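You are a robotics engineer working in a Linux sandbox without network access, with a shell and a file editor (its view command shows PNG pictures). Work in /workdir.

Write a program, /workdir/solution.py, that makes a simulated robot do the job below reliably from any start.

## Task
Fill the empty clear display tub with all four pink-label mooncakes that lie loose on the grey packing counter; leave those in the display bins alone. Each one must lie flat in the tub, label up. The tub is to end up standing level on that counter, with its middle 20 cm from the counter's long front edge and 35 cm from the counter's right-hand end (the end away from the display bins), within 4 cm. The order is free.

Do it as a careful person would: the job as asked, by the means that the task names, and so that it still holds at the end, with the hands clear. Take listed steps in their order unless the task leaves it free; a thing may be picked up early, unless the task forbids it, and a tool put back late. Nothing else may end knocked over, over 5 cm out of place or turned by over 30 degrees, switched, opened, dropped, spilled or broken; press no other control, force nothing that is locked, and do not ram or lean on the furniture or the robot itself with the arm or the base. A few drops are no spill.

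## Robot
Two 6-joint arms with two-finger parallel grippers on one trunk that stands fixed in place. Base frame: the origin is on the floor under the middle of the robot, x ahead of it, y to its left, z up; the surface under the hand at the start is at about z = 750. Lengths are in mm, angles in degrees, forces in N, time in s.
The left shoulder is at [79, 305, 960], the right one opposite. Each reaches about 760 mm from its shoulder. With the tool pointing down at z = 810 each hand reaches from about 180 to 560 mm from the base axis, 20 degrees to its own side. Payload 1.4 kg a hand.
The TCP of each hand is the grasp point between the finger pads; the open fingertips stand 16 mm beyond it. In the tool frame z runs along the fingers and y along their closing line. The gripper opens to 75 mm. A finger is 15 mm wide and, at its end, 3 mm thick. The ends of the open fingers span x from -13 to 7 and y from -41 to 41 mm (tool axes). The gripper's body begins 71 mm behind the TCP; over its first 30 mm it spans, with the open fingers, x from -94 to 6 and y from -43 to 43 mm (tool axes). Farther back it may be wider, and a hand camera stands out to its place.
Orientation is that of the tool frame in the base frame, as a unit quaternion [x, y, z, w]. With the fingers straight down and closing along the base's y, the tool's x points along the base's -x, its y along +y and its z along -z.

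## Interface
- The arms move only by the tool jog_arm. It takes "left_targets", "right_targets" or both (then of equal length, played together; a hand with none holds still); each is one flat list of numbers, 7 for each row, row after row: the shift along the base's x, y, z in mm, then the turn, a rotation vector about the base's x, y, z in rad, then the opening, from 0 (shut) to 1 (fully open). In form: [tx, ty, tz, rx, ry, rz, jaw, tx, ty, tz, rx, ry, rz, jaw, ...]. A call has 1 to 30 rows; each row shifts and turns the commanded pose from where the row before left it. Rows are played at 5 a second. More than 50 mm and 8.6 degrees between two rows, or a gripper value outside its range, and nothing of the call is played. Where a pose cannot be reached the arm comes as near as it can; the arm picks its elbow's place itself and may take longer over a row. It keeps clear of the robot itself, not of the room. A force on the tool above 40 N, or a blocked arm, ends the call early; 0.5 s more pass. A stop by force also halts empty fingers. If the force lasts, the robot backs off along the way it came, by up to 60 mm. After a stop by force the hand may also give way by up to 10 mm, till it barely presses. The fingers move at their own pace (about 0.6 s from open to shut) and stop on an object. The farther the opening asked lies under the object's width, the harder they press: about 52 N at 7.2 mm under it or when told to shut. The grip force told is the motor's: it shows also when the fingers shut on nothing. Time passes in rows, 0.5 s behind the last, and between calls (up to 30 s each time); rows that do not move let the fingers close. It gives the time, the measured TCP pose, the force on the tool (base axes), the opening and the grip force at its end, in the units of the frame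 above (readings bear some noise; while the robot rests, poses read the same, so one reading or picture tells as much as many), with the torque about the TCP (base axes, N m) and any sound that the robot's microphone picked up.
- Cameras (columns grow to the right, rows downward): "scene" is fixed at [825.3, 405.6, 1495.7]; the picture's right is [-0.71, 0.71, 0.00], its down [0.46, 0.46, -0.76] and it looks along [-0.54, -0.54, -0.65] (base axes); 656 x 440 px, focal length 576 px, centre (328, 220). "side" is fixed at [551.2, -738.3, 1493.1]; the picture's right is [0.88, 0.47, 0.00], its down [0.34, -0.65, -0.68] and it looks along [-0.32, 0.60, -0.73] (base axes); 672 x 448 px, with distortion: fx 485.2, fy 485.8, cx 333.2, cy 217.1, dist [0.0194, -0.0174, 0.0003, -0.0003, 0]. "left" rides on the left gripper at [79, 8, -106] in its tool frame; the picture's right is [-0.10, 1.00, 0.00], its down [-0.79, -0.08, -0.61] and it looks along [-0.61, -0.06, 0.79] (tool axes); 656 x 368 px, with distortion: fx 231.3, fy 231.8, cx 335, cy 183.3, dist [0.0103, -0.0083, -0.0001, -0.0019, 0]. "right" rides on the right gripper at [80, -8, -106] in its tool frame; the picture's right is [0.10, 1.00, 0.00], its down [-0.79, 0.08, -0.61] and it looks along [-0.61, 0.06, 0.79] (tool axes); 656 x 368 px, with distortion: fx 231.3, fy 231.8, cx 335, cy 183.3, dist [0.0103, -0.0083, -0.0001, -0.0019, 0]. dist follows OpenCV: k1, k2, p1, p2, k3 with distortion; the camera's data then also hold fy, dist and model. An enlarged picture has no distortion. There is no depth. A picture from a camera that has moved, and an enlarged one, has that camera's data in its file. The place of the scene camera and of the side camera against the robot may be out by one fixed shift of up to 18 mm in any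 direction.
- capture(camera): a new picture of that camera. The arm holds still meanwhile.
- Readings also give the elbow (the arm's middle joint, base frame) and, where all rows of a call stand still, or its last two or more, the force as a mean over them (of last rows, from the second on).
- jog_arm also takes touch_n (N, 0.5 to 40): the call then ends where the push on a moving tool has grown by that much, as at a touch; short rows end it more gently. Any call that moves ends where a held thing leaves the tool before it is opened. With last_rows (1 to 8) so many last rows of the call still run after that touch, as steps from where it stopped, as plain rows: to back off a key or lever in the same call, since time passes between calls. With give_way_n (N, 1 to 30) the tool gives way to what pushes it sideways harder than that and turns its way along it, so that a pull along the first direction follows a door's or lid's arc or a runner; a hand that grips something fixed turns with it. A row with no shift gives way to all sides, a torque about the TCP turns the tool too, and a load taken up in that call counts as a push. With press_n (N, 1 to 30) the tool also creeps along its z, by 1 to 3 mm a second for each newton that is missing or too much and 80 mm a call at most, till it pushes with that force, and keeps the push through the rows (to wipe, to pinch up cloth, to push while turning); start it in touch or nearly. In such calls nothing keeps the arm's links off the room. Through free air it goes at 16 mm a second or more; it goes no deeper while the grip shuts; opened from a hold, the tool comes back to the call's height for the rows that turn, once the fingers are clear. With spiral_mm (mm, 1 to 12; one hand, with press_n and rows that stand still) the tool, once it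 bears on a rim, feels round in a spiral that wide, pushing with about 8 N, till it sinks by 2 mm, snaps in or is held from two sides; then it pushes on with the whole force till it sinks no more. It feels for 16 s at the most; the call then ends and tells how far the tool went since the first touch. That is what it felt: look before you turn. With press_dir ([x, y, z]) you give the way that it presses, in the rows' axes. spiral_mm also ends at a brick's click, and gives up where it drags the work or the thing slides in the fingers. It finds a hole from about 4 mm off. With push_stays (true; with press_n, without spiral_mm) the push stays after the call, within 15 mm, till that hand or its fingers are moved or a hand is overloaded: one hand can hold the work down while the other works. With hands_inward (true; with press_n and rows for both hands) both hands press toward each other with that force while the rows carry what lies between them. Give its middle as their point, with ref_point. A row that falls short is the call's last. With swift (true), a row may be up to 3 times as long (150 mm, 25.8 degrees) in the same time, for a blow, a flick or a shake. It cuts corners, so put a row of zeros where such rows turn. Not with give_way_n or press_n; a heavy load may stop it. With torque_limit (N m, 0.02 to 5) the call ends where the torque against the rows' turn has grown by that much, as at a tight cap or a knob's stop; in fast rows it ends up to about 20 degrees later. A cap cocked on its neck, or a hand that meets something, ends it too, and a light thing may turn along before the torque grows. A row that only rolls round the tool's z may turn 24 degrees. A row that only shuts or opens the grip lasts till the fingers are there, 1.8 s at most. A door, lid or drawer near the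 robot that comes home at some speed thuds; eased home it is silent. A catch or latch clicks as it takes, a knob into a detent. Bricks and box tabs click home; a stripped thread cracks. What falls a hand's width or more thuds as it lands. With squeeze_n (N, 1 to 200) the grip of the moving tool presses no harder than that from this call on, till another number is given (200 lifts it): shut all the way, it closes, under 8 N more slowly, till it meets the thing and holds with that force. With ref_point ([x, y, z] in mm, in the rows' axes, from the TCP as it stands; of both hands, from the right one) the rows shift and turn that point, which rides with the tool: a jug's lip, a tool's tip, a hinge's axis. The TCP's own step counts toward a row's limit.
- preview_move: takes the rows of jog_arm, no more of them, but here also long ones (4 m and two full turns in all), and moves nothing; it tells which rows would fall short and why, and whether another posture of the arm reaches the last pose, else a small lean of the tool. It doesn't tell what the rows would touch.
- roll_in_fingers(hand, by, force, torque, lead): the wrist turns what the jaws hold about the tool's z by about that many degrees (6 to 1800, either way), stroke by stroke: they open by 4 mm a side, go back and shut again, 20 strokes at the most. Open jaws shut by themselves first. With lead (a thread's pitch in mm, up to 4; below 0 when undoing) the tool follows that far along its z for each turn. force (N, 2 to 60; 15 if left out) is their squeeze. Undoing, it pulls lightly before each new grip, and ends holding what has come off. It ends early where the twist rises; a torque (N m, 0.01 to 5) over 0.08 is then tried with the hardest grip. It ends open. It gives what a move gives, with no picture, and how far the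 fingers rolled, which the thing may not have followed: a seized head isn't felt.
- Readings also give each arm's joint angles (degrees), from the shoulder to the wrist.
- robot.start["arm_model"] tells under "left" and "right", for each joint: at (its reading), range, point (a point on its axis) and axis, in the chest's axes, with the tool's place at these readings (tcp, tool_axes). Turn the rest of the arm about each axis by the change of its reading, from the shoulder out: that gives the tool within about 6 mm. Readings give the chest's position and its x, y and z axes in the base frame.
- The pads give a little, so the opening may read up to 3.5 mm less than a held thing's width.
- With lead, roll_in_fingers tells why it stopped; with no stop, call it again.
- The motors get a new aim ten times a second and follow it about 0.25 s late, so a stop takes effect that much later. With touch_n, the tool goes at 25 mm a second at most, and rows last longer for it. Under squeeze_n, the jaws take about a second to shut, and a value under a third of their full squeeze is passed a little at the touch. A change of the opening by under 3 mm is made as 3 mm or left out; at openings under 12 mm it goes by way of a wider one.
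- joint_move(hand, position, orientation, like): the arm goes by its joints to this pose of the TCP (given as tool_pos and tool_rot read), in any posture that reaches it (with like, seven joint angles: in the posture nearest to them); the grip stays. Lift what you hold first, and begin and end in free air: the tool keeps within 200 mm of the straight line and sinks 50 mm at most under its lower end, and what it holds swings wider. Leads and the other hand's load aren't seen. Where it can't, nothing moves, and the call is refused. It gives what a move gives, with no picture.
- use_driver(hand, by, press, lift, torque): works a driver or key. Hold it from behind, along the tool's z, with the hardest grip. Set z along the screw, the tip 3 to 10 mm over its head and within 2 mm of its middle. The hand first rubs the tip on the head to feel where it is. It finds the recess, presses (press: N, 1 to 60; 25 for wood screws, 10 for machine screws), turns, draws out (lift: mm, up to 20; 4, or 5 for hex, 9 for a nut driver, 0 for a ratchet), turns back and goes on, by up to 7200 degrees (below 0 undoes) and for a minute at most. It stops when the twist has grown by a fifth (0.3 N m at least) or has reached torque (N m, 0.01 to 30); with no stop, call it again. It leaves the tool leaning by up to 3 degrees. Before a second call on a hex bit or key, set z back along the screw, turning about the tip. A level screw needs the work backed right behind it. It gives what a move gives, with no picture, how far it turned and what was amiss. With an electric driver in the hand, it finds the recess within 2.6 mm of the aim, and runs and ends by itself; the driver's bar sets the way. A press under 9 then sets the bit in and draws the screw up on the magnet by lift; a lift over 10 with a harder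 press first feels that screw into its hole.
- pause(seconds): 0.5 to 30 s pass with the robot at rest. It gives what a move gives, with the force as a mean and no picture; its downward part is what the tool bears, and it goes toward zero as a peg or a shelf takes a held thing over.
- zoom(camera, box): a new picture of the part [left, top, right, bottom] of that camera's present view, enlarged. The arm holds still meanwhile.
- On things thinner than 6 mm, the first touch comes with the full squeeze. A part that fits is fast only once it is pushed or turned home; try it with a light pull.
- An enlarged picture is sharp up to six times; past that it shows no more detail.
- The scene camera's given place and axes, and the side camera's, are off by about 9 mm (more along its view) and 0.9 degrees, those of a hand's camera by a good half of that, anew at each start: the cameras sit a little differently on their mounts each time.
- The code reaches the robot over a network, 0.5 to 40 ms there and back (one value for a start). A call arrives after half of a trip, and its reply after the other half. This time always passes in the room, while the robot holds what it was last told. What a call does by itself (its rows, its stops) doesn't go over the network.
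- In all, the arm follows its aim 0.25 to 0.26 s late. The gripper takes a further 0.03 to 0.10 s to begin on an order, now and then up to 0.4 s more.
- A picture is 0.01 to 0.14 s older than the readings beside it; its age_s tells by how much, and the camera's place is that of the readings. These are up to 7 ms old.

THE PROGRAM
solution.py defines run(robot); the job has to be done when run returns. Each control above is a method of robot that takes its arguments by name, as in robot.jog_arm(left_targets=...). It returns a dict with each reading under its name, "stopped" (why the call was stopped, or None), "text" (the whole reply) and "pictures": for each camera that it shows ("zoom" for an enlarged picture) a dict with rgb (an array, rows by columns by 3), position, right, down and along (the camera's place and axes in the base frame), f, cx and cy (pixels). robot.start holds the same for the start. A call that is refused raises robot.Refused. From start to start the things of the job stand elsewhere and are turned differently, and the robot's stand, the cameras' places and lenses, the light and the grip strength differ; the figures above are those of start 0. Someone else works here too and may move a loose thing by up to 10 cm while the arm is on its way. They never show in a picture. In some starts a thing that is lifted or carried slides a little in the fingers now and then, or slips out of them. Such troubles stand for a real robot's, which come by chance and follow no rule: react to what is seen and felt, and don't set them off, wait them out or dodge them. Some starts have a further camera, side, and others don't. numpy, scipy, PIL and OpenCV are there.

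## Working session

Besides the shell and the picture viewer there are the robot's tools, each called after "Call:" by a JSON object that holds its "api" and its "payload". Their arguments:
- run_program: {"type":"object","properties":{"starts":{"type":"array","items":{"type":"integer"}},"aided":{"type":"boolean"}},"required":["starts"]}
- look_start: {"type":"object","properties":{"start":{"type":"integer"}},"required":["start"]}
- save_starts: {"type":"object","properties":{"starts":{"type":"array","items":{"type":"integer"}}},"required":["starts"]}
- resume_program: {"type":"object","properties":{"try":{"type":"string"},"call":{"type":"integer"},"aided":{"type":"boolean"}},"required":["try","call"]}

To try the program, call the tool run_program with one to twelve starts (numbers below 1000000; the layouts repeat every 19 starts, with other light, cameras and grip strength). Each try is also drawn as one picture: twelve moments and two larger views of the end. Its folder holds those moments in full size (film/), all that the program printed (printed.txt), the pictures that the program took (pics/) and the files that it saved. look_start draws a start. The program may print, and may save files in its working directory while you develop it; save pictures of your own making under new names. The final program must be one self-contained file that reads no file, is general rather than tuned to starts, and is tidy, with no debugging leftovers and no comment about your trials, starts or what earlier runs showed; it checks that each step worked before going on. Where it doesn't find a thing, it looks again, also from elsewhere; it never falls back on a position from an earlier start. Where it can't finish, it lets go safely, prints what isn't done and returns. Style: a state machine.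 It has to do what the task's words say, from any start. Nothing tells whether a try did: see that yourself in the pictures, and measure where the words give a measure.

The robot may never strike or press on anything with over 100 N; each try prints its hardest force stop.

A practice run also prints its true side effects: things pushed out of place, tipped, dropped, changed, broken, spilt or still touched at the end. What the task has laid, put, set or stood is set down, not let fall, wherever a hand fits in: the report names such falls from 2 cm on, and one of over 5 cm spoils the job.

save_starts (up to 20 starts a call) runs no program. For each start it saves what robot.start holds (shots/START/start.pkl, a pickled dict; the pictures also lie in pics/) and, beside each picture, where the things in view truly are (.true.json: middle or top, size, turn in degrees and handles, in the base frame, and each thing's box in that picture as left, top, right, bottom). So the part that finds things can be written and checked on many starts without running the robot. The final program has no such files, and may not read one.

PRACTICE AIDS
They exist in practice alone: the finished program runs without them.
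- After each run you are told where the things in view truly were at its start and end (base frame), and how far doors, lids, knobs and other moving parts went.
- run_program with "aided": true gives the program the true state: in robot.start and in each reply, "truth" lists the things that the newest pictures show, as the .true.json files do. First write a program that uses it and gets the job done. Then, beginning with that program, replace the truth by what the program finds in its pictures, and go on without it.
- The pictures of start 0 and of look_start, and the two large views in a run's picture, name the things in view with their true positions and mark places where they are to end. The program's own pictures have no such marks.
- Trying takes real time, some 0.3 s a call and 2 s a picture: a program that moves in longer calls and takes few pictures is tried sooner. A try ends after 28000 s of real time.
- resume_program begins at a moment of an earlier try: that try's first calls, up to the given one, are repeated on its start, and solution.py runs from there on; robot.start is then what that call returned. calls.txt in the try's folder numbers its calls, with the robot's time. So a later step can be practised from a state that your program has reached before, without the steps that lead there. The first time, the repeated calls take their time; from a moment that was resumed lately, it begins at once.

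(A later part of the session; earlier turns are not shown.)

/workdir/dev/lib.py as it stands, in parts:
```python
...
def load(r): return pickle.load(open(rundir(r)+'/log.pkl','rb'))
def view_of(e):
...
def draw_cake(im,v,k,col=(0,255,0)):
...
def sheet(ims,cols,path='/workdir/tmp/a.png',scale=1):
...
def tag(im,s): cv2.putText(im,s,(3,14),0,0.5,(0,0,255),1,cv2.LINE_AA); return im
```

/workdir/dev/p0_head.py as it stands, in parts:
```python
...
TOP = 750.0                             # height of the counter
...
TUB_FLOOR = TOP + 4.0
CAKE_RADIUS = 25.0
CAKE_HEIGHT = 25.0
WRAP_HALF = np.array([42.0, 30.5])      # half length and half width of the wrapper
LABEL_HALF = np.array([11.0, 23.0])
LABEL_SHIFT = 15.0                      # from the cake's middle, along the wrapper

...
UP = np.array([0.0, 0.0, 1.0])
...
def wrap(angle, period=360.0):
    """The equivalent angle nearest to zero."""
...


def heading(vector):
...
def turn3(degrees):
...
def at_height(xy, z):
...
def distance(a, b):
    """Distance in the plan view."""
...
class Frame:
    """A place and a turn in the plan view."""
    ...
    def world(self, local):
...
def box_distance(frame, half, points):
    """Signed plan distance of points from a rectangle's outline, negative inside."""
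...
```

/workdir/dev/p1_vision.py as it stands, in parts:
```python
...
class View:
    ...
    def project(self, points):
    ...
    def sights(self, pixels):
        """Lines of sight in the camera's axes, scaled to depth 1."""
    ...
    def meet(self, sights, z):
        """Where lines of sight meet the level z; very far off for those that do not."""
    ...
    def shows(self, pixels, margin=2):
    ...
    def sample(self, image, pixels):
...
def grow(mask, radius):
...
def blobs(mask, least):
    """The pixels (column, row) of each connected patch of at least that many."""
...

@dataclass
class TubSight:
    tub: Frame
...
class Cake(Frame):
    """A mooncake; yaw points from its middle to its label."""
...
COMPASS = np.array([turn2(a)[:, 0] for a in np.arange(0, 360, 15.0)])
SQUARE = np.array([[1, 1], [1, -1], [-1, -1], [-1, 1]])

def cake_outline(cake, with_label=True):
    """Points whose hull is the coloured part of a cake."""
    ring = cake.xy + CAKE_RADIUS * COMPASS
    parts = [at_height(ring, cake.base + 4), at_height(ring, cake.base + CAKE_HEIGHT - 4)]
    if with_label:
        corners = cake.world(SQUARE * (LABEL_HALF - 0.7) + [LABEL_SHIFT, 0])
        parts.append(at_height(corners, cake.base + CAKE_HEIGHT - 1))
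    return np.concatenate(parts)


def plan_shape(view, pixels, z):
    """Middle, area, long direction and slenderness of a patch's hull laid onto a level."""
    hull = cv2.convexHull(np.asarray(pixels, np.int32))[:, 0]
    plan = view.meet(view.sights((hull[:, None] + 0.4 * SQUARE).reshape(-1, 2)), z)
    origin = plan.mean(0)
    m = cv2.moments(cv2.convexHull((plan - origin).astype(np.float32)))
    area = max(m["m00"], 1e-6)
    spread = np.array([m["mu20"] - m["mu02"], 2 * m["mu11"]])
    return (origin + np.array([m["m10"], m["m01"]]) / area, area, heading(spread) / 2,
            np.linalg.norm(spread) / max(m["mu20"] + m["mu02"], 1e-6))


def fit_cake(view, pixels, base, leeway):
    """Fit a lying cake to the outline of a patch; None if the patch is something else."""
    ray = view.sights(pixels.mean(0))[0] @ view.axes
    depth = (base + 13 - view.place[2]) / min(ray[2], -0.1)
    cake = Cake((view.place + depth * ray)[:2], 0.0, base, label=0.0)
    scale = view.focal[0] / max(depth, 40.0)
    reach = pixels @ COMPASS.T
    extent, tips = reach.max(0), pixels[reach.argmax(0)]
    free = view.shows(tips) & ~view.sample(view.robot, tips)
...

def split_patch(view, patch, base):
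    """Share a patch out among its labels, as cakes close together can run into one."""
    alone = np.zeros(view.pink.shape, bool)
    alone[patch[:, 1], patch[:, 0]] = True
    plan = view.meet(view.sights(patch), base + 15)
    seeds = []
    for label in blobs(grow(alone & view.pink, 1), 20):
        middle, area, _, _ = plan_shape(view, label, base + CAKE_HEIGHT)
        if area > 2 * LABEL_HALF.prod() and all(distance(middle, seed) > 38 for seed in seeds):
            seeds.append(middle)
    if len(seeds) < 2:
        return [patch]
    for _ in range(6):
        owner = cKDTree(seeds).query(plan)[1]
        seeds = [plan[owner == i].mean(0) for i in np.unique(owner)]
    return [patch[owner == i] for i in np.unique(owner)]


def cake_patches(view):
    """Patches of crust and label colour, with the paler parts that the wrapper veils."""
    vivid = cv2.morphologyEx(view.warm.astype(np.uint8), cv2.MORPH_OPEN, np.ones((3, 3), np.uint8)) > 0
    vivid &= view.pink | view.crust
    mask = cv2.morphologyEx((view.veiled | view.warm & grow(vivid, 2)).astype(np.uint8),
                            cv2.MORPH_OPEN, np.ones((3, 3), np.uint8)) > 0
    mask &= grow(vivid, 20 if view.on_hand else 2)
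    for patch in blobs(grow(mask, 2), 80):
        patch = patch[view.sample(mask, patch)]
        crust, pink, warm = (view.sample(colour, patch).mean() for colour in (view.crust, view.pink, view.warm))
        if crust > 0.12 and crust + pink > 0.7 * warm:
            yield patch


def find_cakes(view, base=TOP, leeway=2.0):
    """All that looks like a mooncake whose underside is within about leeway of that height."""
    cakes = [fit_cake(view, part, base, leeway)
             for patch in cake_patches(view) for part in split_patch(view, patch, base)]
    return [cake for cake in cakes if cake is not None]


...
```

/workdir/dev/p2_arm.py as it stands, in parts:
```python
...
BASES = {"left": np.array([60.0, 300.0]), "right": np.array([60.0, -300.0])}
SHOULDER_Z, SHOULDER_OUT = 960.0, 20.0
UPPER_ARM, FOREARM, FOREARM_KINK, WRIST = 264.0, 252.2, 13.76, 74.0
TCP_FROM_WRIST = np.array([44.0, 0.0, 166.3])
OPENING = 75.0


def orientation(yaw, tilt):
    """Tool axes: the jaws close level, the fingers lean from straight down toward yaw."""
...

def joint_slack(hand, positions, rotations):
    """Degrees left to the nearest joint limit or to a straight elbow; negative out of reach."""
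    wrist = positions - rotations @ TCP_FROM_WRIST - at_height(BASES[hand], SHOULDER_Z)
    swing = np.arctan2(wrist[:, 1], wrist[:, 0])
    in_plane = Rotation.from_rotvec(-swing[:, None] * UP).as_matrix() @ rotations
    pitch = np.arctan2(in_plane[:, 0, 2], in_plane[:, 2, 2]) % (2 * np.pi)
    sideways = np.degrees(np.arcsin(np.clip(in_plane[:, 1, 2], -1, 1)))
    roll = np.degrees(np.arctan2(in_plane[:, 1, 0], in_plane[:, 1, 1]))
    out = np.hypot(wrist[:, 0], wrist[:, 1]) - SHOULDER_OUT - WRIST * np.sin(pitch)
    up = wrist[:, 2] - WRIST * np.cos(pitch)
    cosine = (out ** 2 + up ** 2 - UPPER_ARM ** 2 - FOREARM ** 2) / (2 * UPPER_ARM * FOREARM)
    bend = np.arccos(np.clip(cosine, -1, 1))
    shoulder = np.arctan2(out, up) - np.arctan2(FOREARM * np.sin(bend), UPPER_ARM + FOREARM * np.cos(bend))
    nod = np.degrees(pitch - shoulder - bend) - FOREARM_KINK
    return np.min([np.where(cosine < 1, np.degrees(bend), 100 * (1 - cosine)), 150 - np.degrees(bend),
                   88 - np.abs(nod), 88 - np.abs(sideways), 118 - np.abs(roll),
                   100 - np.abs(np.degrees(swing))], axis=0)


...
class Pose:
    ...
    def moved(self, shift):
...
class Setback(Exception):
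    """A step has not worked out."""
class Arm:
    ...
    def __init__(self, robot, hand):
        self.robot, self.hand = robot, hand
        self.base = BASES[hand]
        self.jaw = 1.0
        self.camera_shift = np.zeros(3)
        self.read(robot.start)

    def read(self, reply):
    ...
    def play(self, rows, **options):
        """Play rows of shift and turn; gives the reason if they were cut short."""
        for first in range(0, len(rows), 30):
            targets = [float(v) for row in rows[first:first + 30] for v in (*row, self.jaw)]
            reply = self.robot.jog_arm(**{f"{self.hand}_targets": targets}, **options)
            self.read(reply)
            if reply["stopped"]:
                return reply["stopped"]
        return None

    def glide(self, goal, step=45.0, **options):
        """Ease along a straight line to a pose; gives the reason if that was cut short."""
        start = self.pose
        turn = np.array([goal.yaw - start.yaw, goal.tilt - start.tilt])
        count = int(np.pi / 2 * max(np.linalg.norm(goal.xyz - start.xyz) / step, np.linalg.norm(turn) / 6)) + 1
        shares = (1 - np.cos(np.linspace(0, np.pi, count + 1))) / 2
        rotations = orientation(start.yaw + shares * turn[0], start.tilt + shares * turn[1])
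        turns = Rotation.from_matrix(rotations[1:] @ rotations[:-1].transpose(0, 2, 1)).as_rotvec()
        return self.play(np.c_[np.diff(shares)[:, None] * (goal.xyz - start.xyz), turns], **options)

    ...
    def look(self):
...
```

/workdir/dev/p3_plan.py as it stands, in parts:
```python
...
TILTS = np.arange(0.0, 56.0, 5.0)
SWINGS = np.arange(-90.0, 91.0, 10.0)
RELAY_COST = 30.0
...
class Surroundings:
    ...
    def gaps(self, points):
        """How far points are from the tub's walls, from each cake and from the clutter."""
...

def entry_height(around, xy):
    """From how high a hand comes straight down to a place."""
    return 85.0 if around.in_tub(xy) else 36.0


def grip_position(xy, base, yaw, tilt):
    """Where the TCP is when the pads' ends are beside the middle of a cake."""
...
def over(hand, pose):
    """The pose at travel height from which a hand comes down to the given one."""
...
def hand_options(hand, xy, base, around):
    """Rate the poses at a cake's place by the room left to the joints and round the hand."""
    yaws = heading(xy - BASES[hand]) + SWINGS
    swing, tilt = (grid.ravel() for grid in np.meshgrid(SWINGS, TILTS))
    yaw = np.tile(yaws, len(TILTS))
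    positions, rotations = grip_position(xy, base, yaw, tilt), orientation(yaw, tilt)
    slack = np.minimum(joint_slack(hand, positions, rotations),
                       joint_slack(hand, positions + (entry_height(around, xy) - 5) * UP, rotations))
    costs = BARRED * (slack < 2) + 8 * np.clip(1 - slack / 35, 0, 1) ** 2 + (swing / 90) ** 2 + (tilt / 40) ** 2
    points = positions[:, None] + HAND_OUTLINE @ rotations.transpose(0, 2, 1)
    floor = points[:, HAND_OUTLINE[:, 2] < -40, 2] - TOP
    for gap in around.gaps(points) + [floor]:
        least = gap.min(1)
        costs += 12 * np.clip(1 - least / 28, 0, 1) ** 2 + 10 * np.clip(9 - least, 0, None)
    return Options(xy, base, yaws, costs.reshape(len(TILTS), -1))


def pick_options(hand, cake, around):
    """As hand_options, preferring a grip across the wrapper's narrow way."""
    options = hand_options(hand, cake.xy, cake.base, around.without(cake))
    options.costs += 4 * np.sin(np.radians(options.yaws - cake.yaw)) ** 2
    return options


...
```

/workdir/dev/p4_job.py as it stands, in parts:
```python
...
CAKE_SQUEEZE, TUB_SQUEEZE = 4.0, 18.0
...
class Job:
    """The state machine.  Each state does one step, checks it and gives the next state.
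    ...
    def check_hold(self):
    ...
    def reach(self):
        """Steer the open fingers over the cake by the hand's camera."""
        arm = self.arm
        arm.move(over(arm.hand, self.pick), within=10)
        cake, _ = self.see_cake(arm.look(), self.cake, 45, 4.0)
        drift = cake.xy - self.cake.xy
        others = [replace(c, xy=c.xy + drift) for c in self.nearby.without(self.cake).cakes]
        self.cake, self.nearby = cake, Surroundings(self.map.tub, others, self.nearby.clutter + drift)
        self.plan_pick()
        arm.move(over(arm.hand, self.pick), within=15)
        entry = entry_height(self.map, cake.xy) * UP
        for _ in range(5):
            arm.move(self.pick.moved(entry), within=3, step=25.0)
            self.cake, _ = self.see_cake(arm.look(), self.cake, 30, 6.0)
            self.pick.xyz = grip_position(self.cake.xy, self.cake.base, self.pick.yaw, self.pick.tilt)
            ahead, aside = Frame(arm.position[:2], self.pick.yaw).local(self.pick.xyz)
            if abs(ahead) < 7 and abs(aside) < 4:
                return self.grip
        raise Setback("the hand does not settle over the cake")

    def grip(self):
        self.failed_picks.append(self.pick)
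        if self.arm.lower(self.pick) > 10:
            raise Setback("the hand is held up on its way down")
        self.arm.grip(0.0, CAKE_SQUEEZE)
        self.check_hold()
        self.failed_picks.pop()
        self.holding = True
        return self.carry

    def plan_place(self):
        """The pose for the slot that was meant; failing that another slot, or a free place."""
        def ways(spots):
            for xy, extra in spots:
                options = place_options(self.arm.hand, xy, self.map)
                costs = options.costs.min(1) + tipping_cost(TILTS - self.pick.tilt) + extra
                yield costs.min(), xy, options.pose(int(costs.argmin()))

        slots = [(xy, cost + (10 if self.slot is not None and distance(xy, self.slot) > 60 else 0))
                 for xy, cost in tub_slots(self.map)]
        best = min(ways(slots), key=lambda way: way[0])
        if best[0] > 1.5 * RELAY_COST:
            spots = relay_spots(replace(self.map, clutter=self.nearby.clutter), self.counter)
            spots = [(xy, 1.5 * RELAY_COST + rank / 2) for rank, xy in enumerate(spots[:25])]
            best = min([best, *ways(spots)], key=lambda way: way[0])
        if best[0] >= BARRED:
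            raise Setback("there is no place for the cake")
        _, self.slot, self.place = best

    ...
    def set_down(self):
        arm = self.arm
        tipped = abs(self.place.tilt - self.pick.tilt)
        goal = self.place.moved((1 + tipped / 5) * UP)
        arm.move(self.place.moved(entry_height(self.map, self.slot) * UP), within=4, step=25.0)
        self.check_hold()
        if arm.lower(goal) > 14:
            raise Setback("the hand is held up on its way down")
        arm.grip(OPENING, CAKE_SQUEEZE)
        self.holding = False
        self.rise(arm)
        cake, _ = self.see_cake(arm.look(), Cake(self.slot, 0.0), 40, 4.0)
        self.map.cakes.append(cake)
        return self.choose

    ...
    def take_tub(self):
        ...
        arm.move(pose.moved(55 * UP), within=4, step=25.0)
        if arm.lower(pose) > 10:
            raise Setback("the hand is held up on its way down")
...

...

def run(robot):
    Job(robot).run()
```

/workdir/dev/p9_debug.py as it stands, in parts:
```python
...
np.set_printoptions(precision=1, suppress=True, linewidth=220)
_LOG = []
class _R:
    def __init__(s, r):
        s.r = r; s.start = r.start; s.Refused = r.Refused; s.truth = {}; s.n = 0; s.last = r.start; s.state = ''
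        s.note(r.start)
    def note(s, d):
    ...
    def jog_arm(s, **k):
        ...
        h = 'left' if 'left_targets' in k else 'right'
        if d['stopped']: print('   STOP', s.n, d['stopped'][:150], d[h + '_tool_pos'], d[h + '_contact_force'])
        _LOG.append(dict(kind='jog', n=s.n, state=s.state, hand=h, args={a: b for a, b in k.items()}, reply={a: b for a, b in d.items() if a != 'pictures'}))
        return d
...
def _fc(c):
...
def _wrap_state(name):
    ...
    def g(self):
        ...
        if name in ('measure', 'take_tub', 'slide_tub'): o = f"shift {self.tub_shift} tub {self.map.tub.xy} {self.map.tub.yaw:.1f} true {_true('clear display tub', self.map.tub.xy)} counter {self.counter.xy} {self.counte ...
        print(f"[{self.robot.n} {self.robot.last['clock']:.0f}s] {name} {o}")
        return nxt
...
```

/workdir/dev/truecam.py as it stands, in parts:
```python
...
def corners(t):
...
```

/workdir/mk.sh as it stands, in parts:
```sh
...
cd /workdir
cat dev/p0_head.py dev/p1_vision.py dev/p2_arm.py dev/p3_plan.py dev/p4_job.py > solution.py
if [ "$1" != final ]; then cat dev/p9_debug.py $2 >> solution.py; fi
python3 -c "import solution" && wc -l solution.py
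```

View /workdir/tmp/a.png

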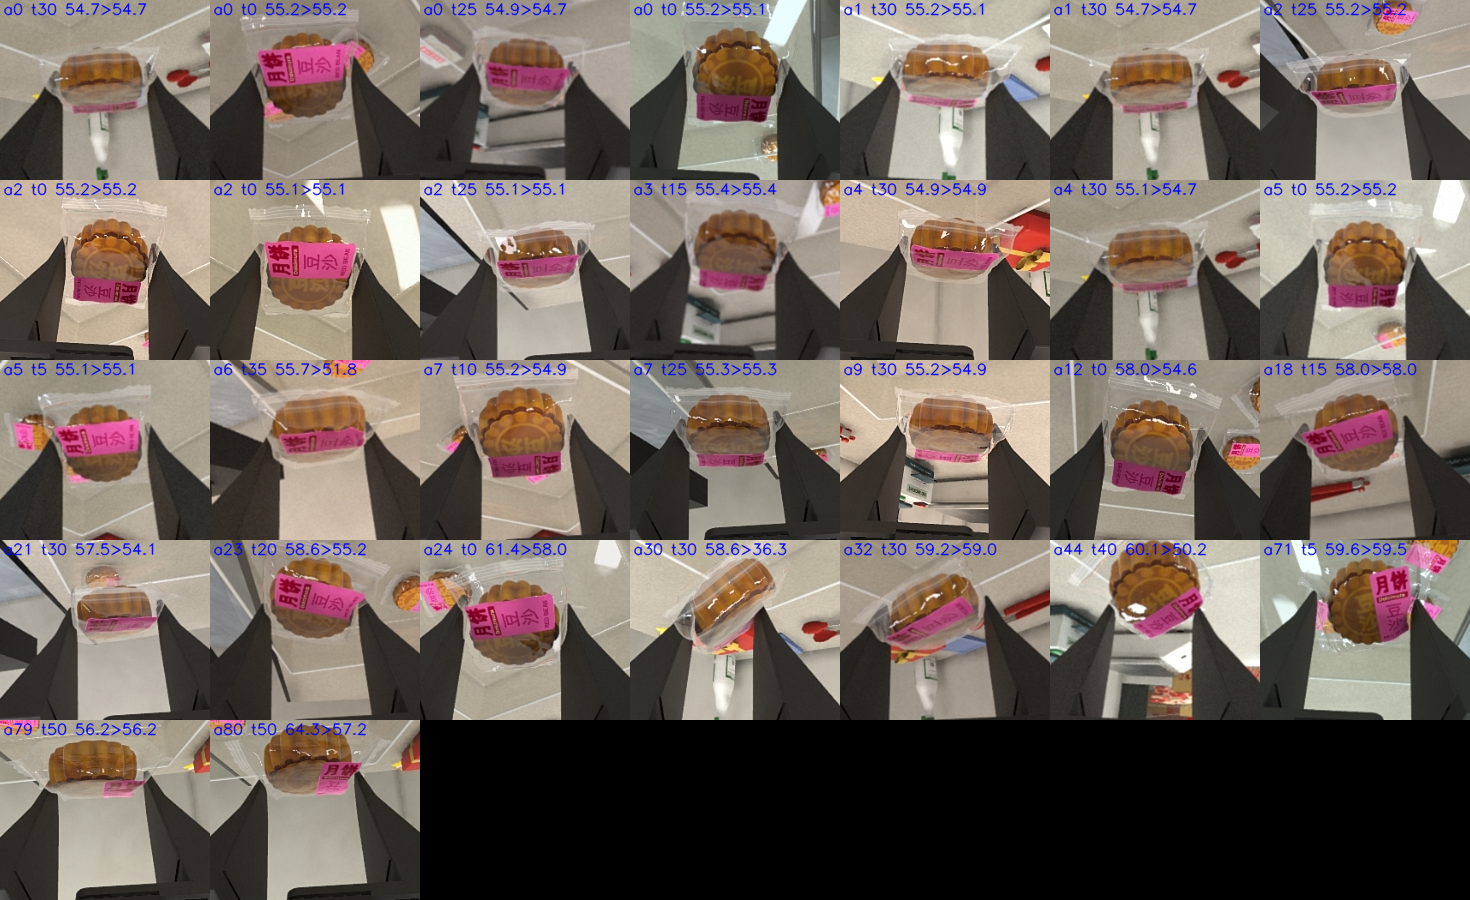

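```bash
cd /workdir && python3 - <<'E'
s=open('dev/p0_head.py').read()
s=s.replace('''CAKE_RADIUS = 25.0
CAKE_HEIGHT = 25.0
''','''CAKE_RINGS = [(25.6, 3.4), (26.6, 10.6), (24.6, 18.1)]     # its barrel: radius and height
CAKE_HEIGHT = 25.0                      # with the wrapper
''').replace('''LABEL_HALF = np.array([11.0, 23.0])
LABEL_SHIFT = 15.0 ''','''LABEL_HALF = np.array([10.5, 22.3])
LABEL_HEIGHT = 20.5
LABEL_SHIFT = 15.0 ''')
open('dev/p0_head.py','w').write(s)

s=open('dev/p1_vision.py').read()
a=s.index('def cake_outline'); b=s.index('def plan_shape')
s=s[:a]+'''def cake_outline(cake):
    """Points whose hull is the coloured part of a cake."""
    parts = [at_height(cake.xy + radius * COMPASS, cake.base + z) for radius, z in CAKE_RINGS]
    if cake.label:
        parts.append(at_height(cake.world(SQUARE * LABEL_HALF + [LABEL_SHIFT, 0]), cake.base + LABEL_HEIGHT))
    return np.concatenate(parts)


'''+s[b:]
a=s.index('def fit_cake'); b=s.index('def split_patch')
s=s[:a]+'''def fit_outline(view, pixels, hidden, cake, base, leeway):
    """Move a cake until its outline fits that of the pixels, wherever it is not hidden."""
    ray = at_height(cake.xy, cake.base + 12) - view.place
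    scale = view.focal[0] / max(ray @ view.axes[2], 40.0)
    reach = pixels @ COMPASS.T
    extent, tips = reach.max(0), pixels[reach.argmax(0)]
    free = view.shows(tips) & ~view.sample(hidden, tips)
    if free.sum() < 10 or scale < 0.25:
        return None

    def misfit(x):
        outline = view.project(cake_outline(replace(cake, xy=x[:2], base=x[2])))
        error = ((outline @ COMPASS.T).max(0) + x[3] - extent)[free]
        return np.r_[error / (0.6 + 0.6 * scale), (x[2] - base) / leeway, (x[3] - 0.4) / 0.4]

    fit = least_squares(misfit, np.r_[cake.xy, cake.base, 0.4], loss="soft_l1")
    cake = replace(cake, xy=fit.x[:2], base=fit.x[2], whole=bool(free.sum() > 20),
                   misfit=float(np.sqrt(np.sum(fit.fun ** 2) / free.sum())))
    slant = np.linalg.norm(ray) / max(-ray[2], 0.3 * np.linalg.norm(ray))
    cake.doubt = (1 + cake.misfit) * slant / scale * (1 if cake.whole else 2)
    return cake


def fit_cake(view, pixels, base, leeway):
    """Fit a lying cake to a patch; None if the patch is something else."""
    cake = Cake(view.meet(view.sights(pixels.mean(0)), base + 12)[0], 0.0, base, label=0.0)
    label = pixels[view.sample(view.pink, pixels)]
    for _ in range(2):
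        if len(label) >= max(8, 0.02 * len(pixels)):
            middle, area, direction, slender = plan_shape(view, label, cake.base + LABEL_HEIGHT)
            cake.label = area / (4 * LABEL_HALF.prod())
            cake.yaw = heading(middle - cake.xy)
            if slender > 0.4 and 0.6 < cake.label < 1.6:
                cake.yaw += wrap(direction + 90 - cake.yaw, 180)
        cake = fit_outline(view, pixels, view.robot, cake, base, leeway)
        if cake is None:
            return None
    return cake if cake.misfit < (4.0 if cake.label else 1.6) else None


def follow_cake(view, cake):
    """Fit a cake that is known to lie about there, in a view from close by; None if it does not."""
    mask = cake_mask(view)
    scale = view.focal[0] / np.linalg.norm(at_height(cake.xy, cake.base + 12) - view.place)
    base = cake.base
    for margin in (18, 10, 4):
        gate = np.zeros(mask.shape, np.uint8)
        cv2.fillConvexPoly(gate, cv2.convexHull(np.rint(view.project(cake_outline(cake))).astype(np.int32)), 1)
        area = gate.sum()
        gate = grow(gate, int(margin * scale))
        pixels = np.argwhere(mask & gate)[:, ::-1]
        if len(pixels) < 0.3 * area:
            return None
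        cake = fit_outline(view, pixels, view.robot | grow(~gate, 2), cake, base, 7.0)
        if cake is None:
            return None
    return cake if cake.misfit < 4.0 else None


'''+s[b:]
s=s.replace("plan_shape(view, label, base + CAKE_HEIGHT)","plan_shape(view, label, base + LABEL_HEIGHT)")
a=s.index('def cake_patches'); b=s.index('def find_cakes')
s=s[:a]+'''def cake_mask(view):
    """Crust and label colour, with the paler parts beside it that the wrapper veils."""
    def solid(mask):
        return cv2.morphologyEx(mask.astype(np.uint8), cv2.MORPH_OPEN, np.ones((3, 3), np.uint8)) > 0

    vivid = solid(view.warm) & (view.pink | view.crust)
    return solid(view.veiled | view.warm & grow(vivid, 2)) & grow(vivid, 20 if view.on_hand else 2)


def cake_patches(view):
    mask = cake_mask(view)
    for patch in blobs(grow(mask, 2), 80):
        patch = patch[view.sample(mask, patch)]
        crust, pink, warm = (view.sample(colour, patch).mean() for colour in (view.crust, view.pink, view.warm))
        if crust > 0.12 and crust + pink > 0.7 * warm:
            yield patch


'''+s[b:]
open('dev/p1_vision.py','w').write(s)

s=open('dev/p2_arm.py').read()
s=s.replace('''OPENING = 75.0
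''','''JOINT_LAG = np.array([0.17, 0.6, 0.38, 0.25, 0.3, 0.25])      # how far friction holds each joint back
BEAM, BEAM_HALF, BEAM_TOP = Frame(np.array([40.0, 0.0]), 0.0), np.array([122.0, 442.0]), 862.0
OPENING = 75.0
''')
a=s.index('def joint_slack'); b=s.index('@dataclass\nclass Pose')
s=s[:a]+'''def joint_angles(hand, positions, rotations):
    """Swing, shoulder, elbow bend, wrist nod, wrist sideways and roll for poses of the tool.

    Out of reach, the bend is negative.
    """
    wrist = positions - rotations @ TCP_FROM_WRIST - at_height(BASES[hand], SHOULDER_Z)
    swing = np.arctan2(wrist[:, 1], wrist[:, 0])
    in_plane = Rotation.from_rotvec(-swing[:, None] * UP).as_matrix() @ rotations
    pitch = np.arctan2(in_plane[:, 0, 2], in_plane[:, 2, 2]) % (2 * np.pi)
    out = np.hypot(wrist[:, 0], wrist[:, 1]) - SHOULDER_OUT - WRIST * np.sin(pitch)
    up = wrist[:, 2] - WRIST * np.cos(pitch)
    cosine = (out ** 2 + up ** 2 - UPPER_ARM ** 2 - FOREARM ** 2) / (2 * UPPER_ARM * FOREARM)
    bend = np.arccos(np.clip(cosine, -1, 1)) - np.maximum(cosine - 1, 0)
    shoulder = np.arctan2(out, up) - np.arctan2(FOREARM * np.sin(bend), UPPER_ARM + FOREARM * np.cos(bend))
    return np.degrees(np.stack([swing, shoulder, bend, pitch - shoulder - bend - np.radians(FOREARM_KINK),
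                                np.arcsin(np.clip(in_plane[:, 1, 2], -1, 1)),
                                np.arctan2(in_plane[:, 1, 0], in_plane[:, 1, 1])], -1))


def joint_slack(hand, positions, rotations):
    """Degrees left to the nearest joint limit or to a straight elbow; negative out of reach."""
    angles = joint_angles(hand, positions, rotations)
    return np.minimum(np.min([100, 118, 150, 88, 88, 118] - np.abs(angles), axis=1), angles[:, 2])


def tool_motion(angles, change):
    """The shift and turn of the tool that a small change of the joint angles makes."""
    swing, shoulder, bend, nod, sideways, roll = angles
    chain = [(UP, swing, [SHOULDER_OUT, 0, 0]), ([0, 1, 0], shoulder, UPPER_ARM * UP),
             ([0, 1, 0], bend, FOREARM * UP), ([0, 1, 0], nod + FOREARM_KINK, WRIST * UP),
             ([-1, 0, 0], sideways, [0, 0, 0]), (UP, roll, TCP_FROM_WRIST)]
    rotation, shift, turn = np.eye(3), np.zeros(3), np.zeros(3)
    for (axis, angle, link), step in zip(chain, np.radians(change)):
        turn += step * rotation @ axis
        rotation = rotation @ turn3(angle * np.array(axis))
        shift += np.cross(turn, rotation @ link)
    return np.r_[shift, turn]


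'''+s[b:]
a=s.index('    def glide'); b=s.index('    def grip')
s=s[:a]+'''    def glide(self, goal, step=42.0):
        """Ease along a straight line to a pose, leading each joint by its lag."""
        start = self.pose
        way, turn = goal.xyz - start.xyz, np.array([goal.yaw - start.yaw, goal.tilt - start.tilt])
        count = int(np.pi / 2 * max(np.linalg.norm(way) / step, np.linalg.norm(turn) / 5.5)) + 1
        shares = (1 - np.cos(np.linspace(0, np.pi, count + 1))) / 2
        positions = start.xyz + shares[:, None] * way
        rotations = orientation(start.yaw + shares * turn[0], start.tilt + shares * turn[1])
        rotations[0] = self.rotation
        rows = np.c_[np.diff(positions, axis=0),
                     Rotation.from_matrix(rotations[1:] @ rotations[:-1].transpose(0, 2, 1)).as_rotvec()]
        angles = joint_angles(self.hand, positions, rotations)
        for row, at, change in zip(rows, angles[1:], np.diff(angles, axis=0)):
            lead = np.clip(self.lead + 4 * change, -JOINT_LAG, JOINT_LAG)
            row += tool_motion(at, lead - self.lead)
            self.lead = lead
        self.play(rows)

    def move(self, goal, within=20.0, step=42.0):
        """Go to a pose, and make up for the joints' give until the tool reads near enough."""
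        for _ in range(3):
            self.glide(goal, step)
            if np.linalg.norm(goal.xyz - self.position) < within:
                return
        if np.linalg.norm(goal.xyz - self.position) > within + 12:
            raise Setback(f"the {self.hand} arm does not get to {goal.xyz.round()}")

    def lower(self, goal, stage=14.0):
        """Go down in stages, each making up for the drift of the last; gives the height still missing."""
        stalled = 0.0
        while (missing := self.position[2] - goal.xyz[2]) > 2 and stalled < 14:
            before, down = self.position[2], min(missing, stage)
            self.glide(goal.moved((missing - down) * UP), 14.0)
            stalled += max(down - (before - self.position[2]), 1.0)
        return missing

'''+s[b:]
s=s.replace('''        """Play rows of shift and turn; gives the reason if they were cut short."""''','''        """Play rows of shift and turn."""''').replace('''                return reply["stopped"]
        return None
''','''                raise Setback(reply["stopped"])
''').replace('''        self.jaw = 1.0
''','''        self.jaw = 1.0
        self.lead = np.zeros(6)
''')
open('dev/p2_arm.py','w').write(s)

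s=open('dev/p3_plan.py').read()
s=s.replace('''    for gap in around.gaps(points) + [floor]:''','''    for gap in around.gaps(points) + robot_gaps(points) + [floor]:''')
s=s.replace('''def entry_height''','''def robot_gaps(points):
    """How far points are from the beam that bears the arms, and from the arms' feet on it."""
    beam = np.hypot(np.maximum(box_distance(BEAM, BEAM_HALF, points), 0), np.maximum(points[..., 2] - BEAM_TOP, 0))
    return [beam - 8] + [np.linalg.norm(points[..., :2] - base, axis=-1) - 65 for base in BASES.values()]


def entry_height''')
s=s.replace('''    """As hand_options, preferring a grip across the wrapper's narrow way."""''','''    """As hand_options.  A grip holds best on the wrapper's long sides, and worst on its corners."""''')
s=s.replace('''    options.costs += 4 * np.sin(np.radians(options.yaws - cake.yaw)) ** 2
''','''    askew = np.abs(wrap(options.yaws - cake.yaw, 180))
    options.costs += np.interp(askew, [0, 10, 28, 60, 78, 90], [0, 0.1, 1, 1, 0.5, 0.4]) * (8 + TILTS[:, None] / 4)
''').replace("SWINGS = np.arange(-90.0, 91.0, 10.0)","SWINGS = np.arange(-96.0, 97.0, 8.0)")
open('dev/p3_plan.py','w').write(s)

s=open('dev/p4_job.py').read()
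a=s.index('        arm.move(over(arm.hand, self.pick), within=15)'); b=s.index('    def plan_place')
s=s[:a]+'''        arm.move(over(arm.hand, self.pick), within=15)
        entry = entry_height(self.map, cake.xy) * UP
        for _ in range(4):
            arm.move(self.pick.moved(entry + 22 * UP), within=8, step=25.0)
            arm.lower(self.pick.moved(entry), 22.0)
            ahead, aside, _ = self.follow()
            if abs(ahead) < 12 and abs(aside) < 7:
                return self.grip
        raise Setback("the hand does not settle over the cake")

    def follow(self):
        """See the cake from close by; gives how far ahead, aside and up the pose for its grip is."""
        cake = follow_cake(self.arm.look(), self.cake)
        if cake is None:
            raise Setback("the cake does not show before the fingers")
        self.cake = cake
        self.pick.xyz = grip_position(cake.xy, cake.base, self.pick.yaw, self.pick.tilt)
        return (self.pick.xyz - self.arm.position) @ turn3(self.pick.yaw * UP)

    def grip(self):
        """Pass the fingers down beside the cake, see that it lies between them, and close them."""
        arm = self.arm
        self.failed_picks.append(self.pick)
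        arm.move(self.pick.moved(26 * UP), within=3, step=14.0)
        arm.lower(self.pick.moved(3 * UP), 12.0)
        for _ in range(3):
            ahead, aside, up = self.follow()
            if abs(aside) > 9 or up < -14:
                raise Setback("the fingers have not passed beside the cake")
            if abs(ahead) < 4 and -2.5 < up < 4:
                break
            arm.glide(self.pick, 14.0)
        arm.grip(0.0, CAKE_SQUEEZE)
        self.check_hold()
        self.failed_picks.pop()
        self.holding = True
        return self.carry

'''+s[b:]
s=s.replace("arm.lower(goal) > 14","arm.lower(goal, 25.0) > 14").replace("arm.lower(pose) > 10","arm.lower(pose, 20.0) > 10")
open('dev/p4_job.py','w').write(s)

s=open('dev/p9_debug.py').read()
s=s.replace("_LOG = []","""_LOG = []
_F = open('dbg.txt', 'w') if __name__ != 'solution' or __import__('os').getcwd() != '/workdir' else None
_print = print
def dbg(*a): _print(*a, file=_F, flush=True)
def print(*a): _print(str(a[0])[:70]); dbg(*a)""").replace("print('   STOP'","dbg('   STOP'").replace('        print(f"[{self','        dbg(f"[{self')
s=s.replace("def run(robot):",'''_follow = Job.follow
def _f2(self):
    r = _follow(self); dbg(f"      follow {r} {_fc(self.cake)}"); return r
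Job.follow = _f2
def run(robot):''')
open('dev/p9_debug.py','w').write(s)
E
cat > tmp/t2.py <<'E'
exec(open('/workdir/dev/lib.py').read())
p=np.array([[500,100,800.]]);R=orientation([20.],[30.]);q=joint_angles('left',p,R)[0];dq=np.array([.2,-.5,.3,.4,-.3,.2]);m=tool_motion(q,dq)
np.set_printoptions(precision=2);print(joint_angles('left',p+m[:3],Rotation.from_rotvec(m[3:]).as_matrix()@R)[0]-q); np.set_printoptions(precision=1)
ims=[]
for r in sys.argv[1:]:
  seen={}
  for e in load(r):
    if e['kind']=='cap' and e['state']=='reach':
        v=view_of(e); pos=e['last'][e['camera']+'_tool_pos']
        if pos[2]>870:
            ks=find_cakes(v,TOP,4.0); k=min(ks,key=lambda k:distance(k.xy,pos)) if ks else None; key=k and tuple((k.xy/30).round()); seen[key]=seen.get(key,0)+1; first=True; continue
        if k is None or seen[key]>1 or not first or v.robot[:100].mean()>0.3: continue
        first=False
        k2=follow_cake(v,k); im=v.rgb.copy(); draw_cake(im,v,k,(0,0,255))
        if k2: draw_cake(im,v,k2)
        ims.append(tag(im[40:200,240:440].copy(),f"{r[3:]}/{e['n']} b{k2.base:.0f} m{k2.misfit:.1f}" if k2 else 'none'))
sheet(ims,7)
E
python3 tmp/t2.py 10:1 10:2 10:3 10:4 10:5 10:6; python3 dev/t_plan.py $(seq 0 18)
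```

```text
[ 0.2 -0.5  0.3  0.4 -0.3  0.2]
 0 |l t35>35 m1 c2 s14 |r t0>0 m3 c1 s20 |r t25>25 m1 c2 s14 |r t0>0 m87 c5 s17 1.7s
 1 |r t30>30 m2 c2 s18 |r t0>0 m3 c1 s19 |r t25>25 m4 c2 s15 |l t45>40 m3 c5 s38 1.7s
 2 |r t0>0 m2 c0 s17 |l t30>30 m2 c2 s21 |l t5>5 m3 c1 s20 |l t55>50 m7 c24 s42 1.6s
 3 |l t20>20 m4 c2 s19 |l t0>5 m4 c2 s20 |r t0>5 m5 c3 s19 |l t45>35 m4 c7 s21 1.6s
 4 |l t40>45 m1 c4 s18 |r t40>35 m3 c3 s24 |r t0>0 m5 c5 s17 |l t15>15 m88 c6 s21 1.7s
 5 |l t25>25 m4 c2 s13 |r t0>0 m3 c2 s20 |r t10>10 m88 c7 s23 |l t15>15 m88 c6 s19 1.6s
 6 |r t30>30 m0 c2 s14 |l t25>25 m2 c2 s17 |r t0>0 m90 c6 s17 |l t50>50 m89 c19 s32 1.6s
 7 |l t25>25 m1 c2 s19 |r t5>5 m2 c1 s14 |l t10>10 m0 c1 s19 |l t40>35 m3 c4 s31 1.7s
 8 |r t5>5 m3 c1 s20 |l t25>25 m1 c2 s24 |l t10>10 m2 c2 s19 |l t35>35 m87 c9 s16 1.6s
 9 |l t25>25 m0 c2 s13 |l t5>10 m1 c1 s20 |r t0>0 m1 c0 s18 |l t50>40 m21 c23 s27 1.6s
10 |l t0>0 m4 c1 s20 |r t0>0 m86 c4 s20 |l t30>30 m6 c7 s20 |l t45>35 m74 c19 s13 1.6s
11 |l t0>0 m3 c1 s19 |r t10>10 m3 c2 s16 |l t35>30 m1 c6 s14 |l t25>25 m10 c12 s22 1.7s
12 |r t15>15 m3 c1 s18 |l t30>30 m1 c3 s20 |l t20>15 m0 c3 s23 |r t0>0 m89 c5 s16 1.6s
13 |l t15>15 m2 c2 s18 |l t0>5 m2 c2 s19 |l t30>30 m3 c2 s22 |r t0>0 m1 c3 s20 1.6s
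14 |r t15>15 m2 c1 s20 |r t5>5 m2 c2 s19 |l t5>10 m0 c3 s19 |l t35>30 m5 c5 s29 1.6s
15 |l t35>35 m0 c3 s19 |r t35>35 m1 c2 s21 |l t20>20 m2 c3 s16 |r t0>0 m3 c4 s18 1.6s
16 |l t25>25 m2 c2 s15 |l t5>5 m4 c2 s16 |r t5>5 m6 c2 s20 |l t40>35 m87 c10 s23 1.6s
17 |r t0>0 m0 c0 s19 |l t20>20 m2 c2 s19 |l t0>5 m3 c2 s19 |l t40>35 m9 c5 s18 1.6s
18 |r t0>0 m4 c1 s19 |l t15>15 m1 c3 s20 |l t30>30 m6 c3 s20 |l t0>5 m3 c5 s18 1.6s
```

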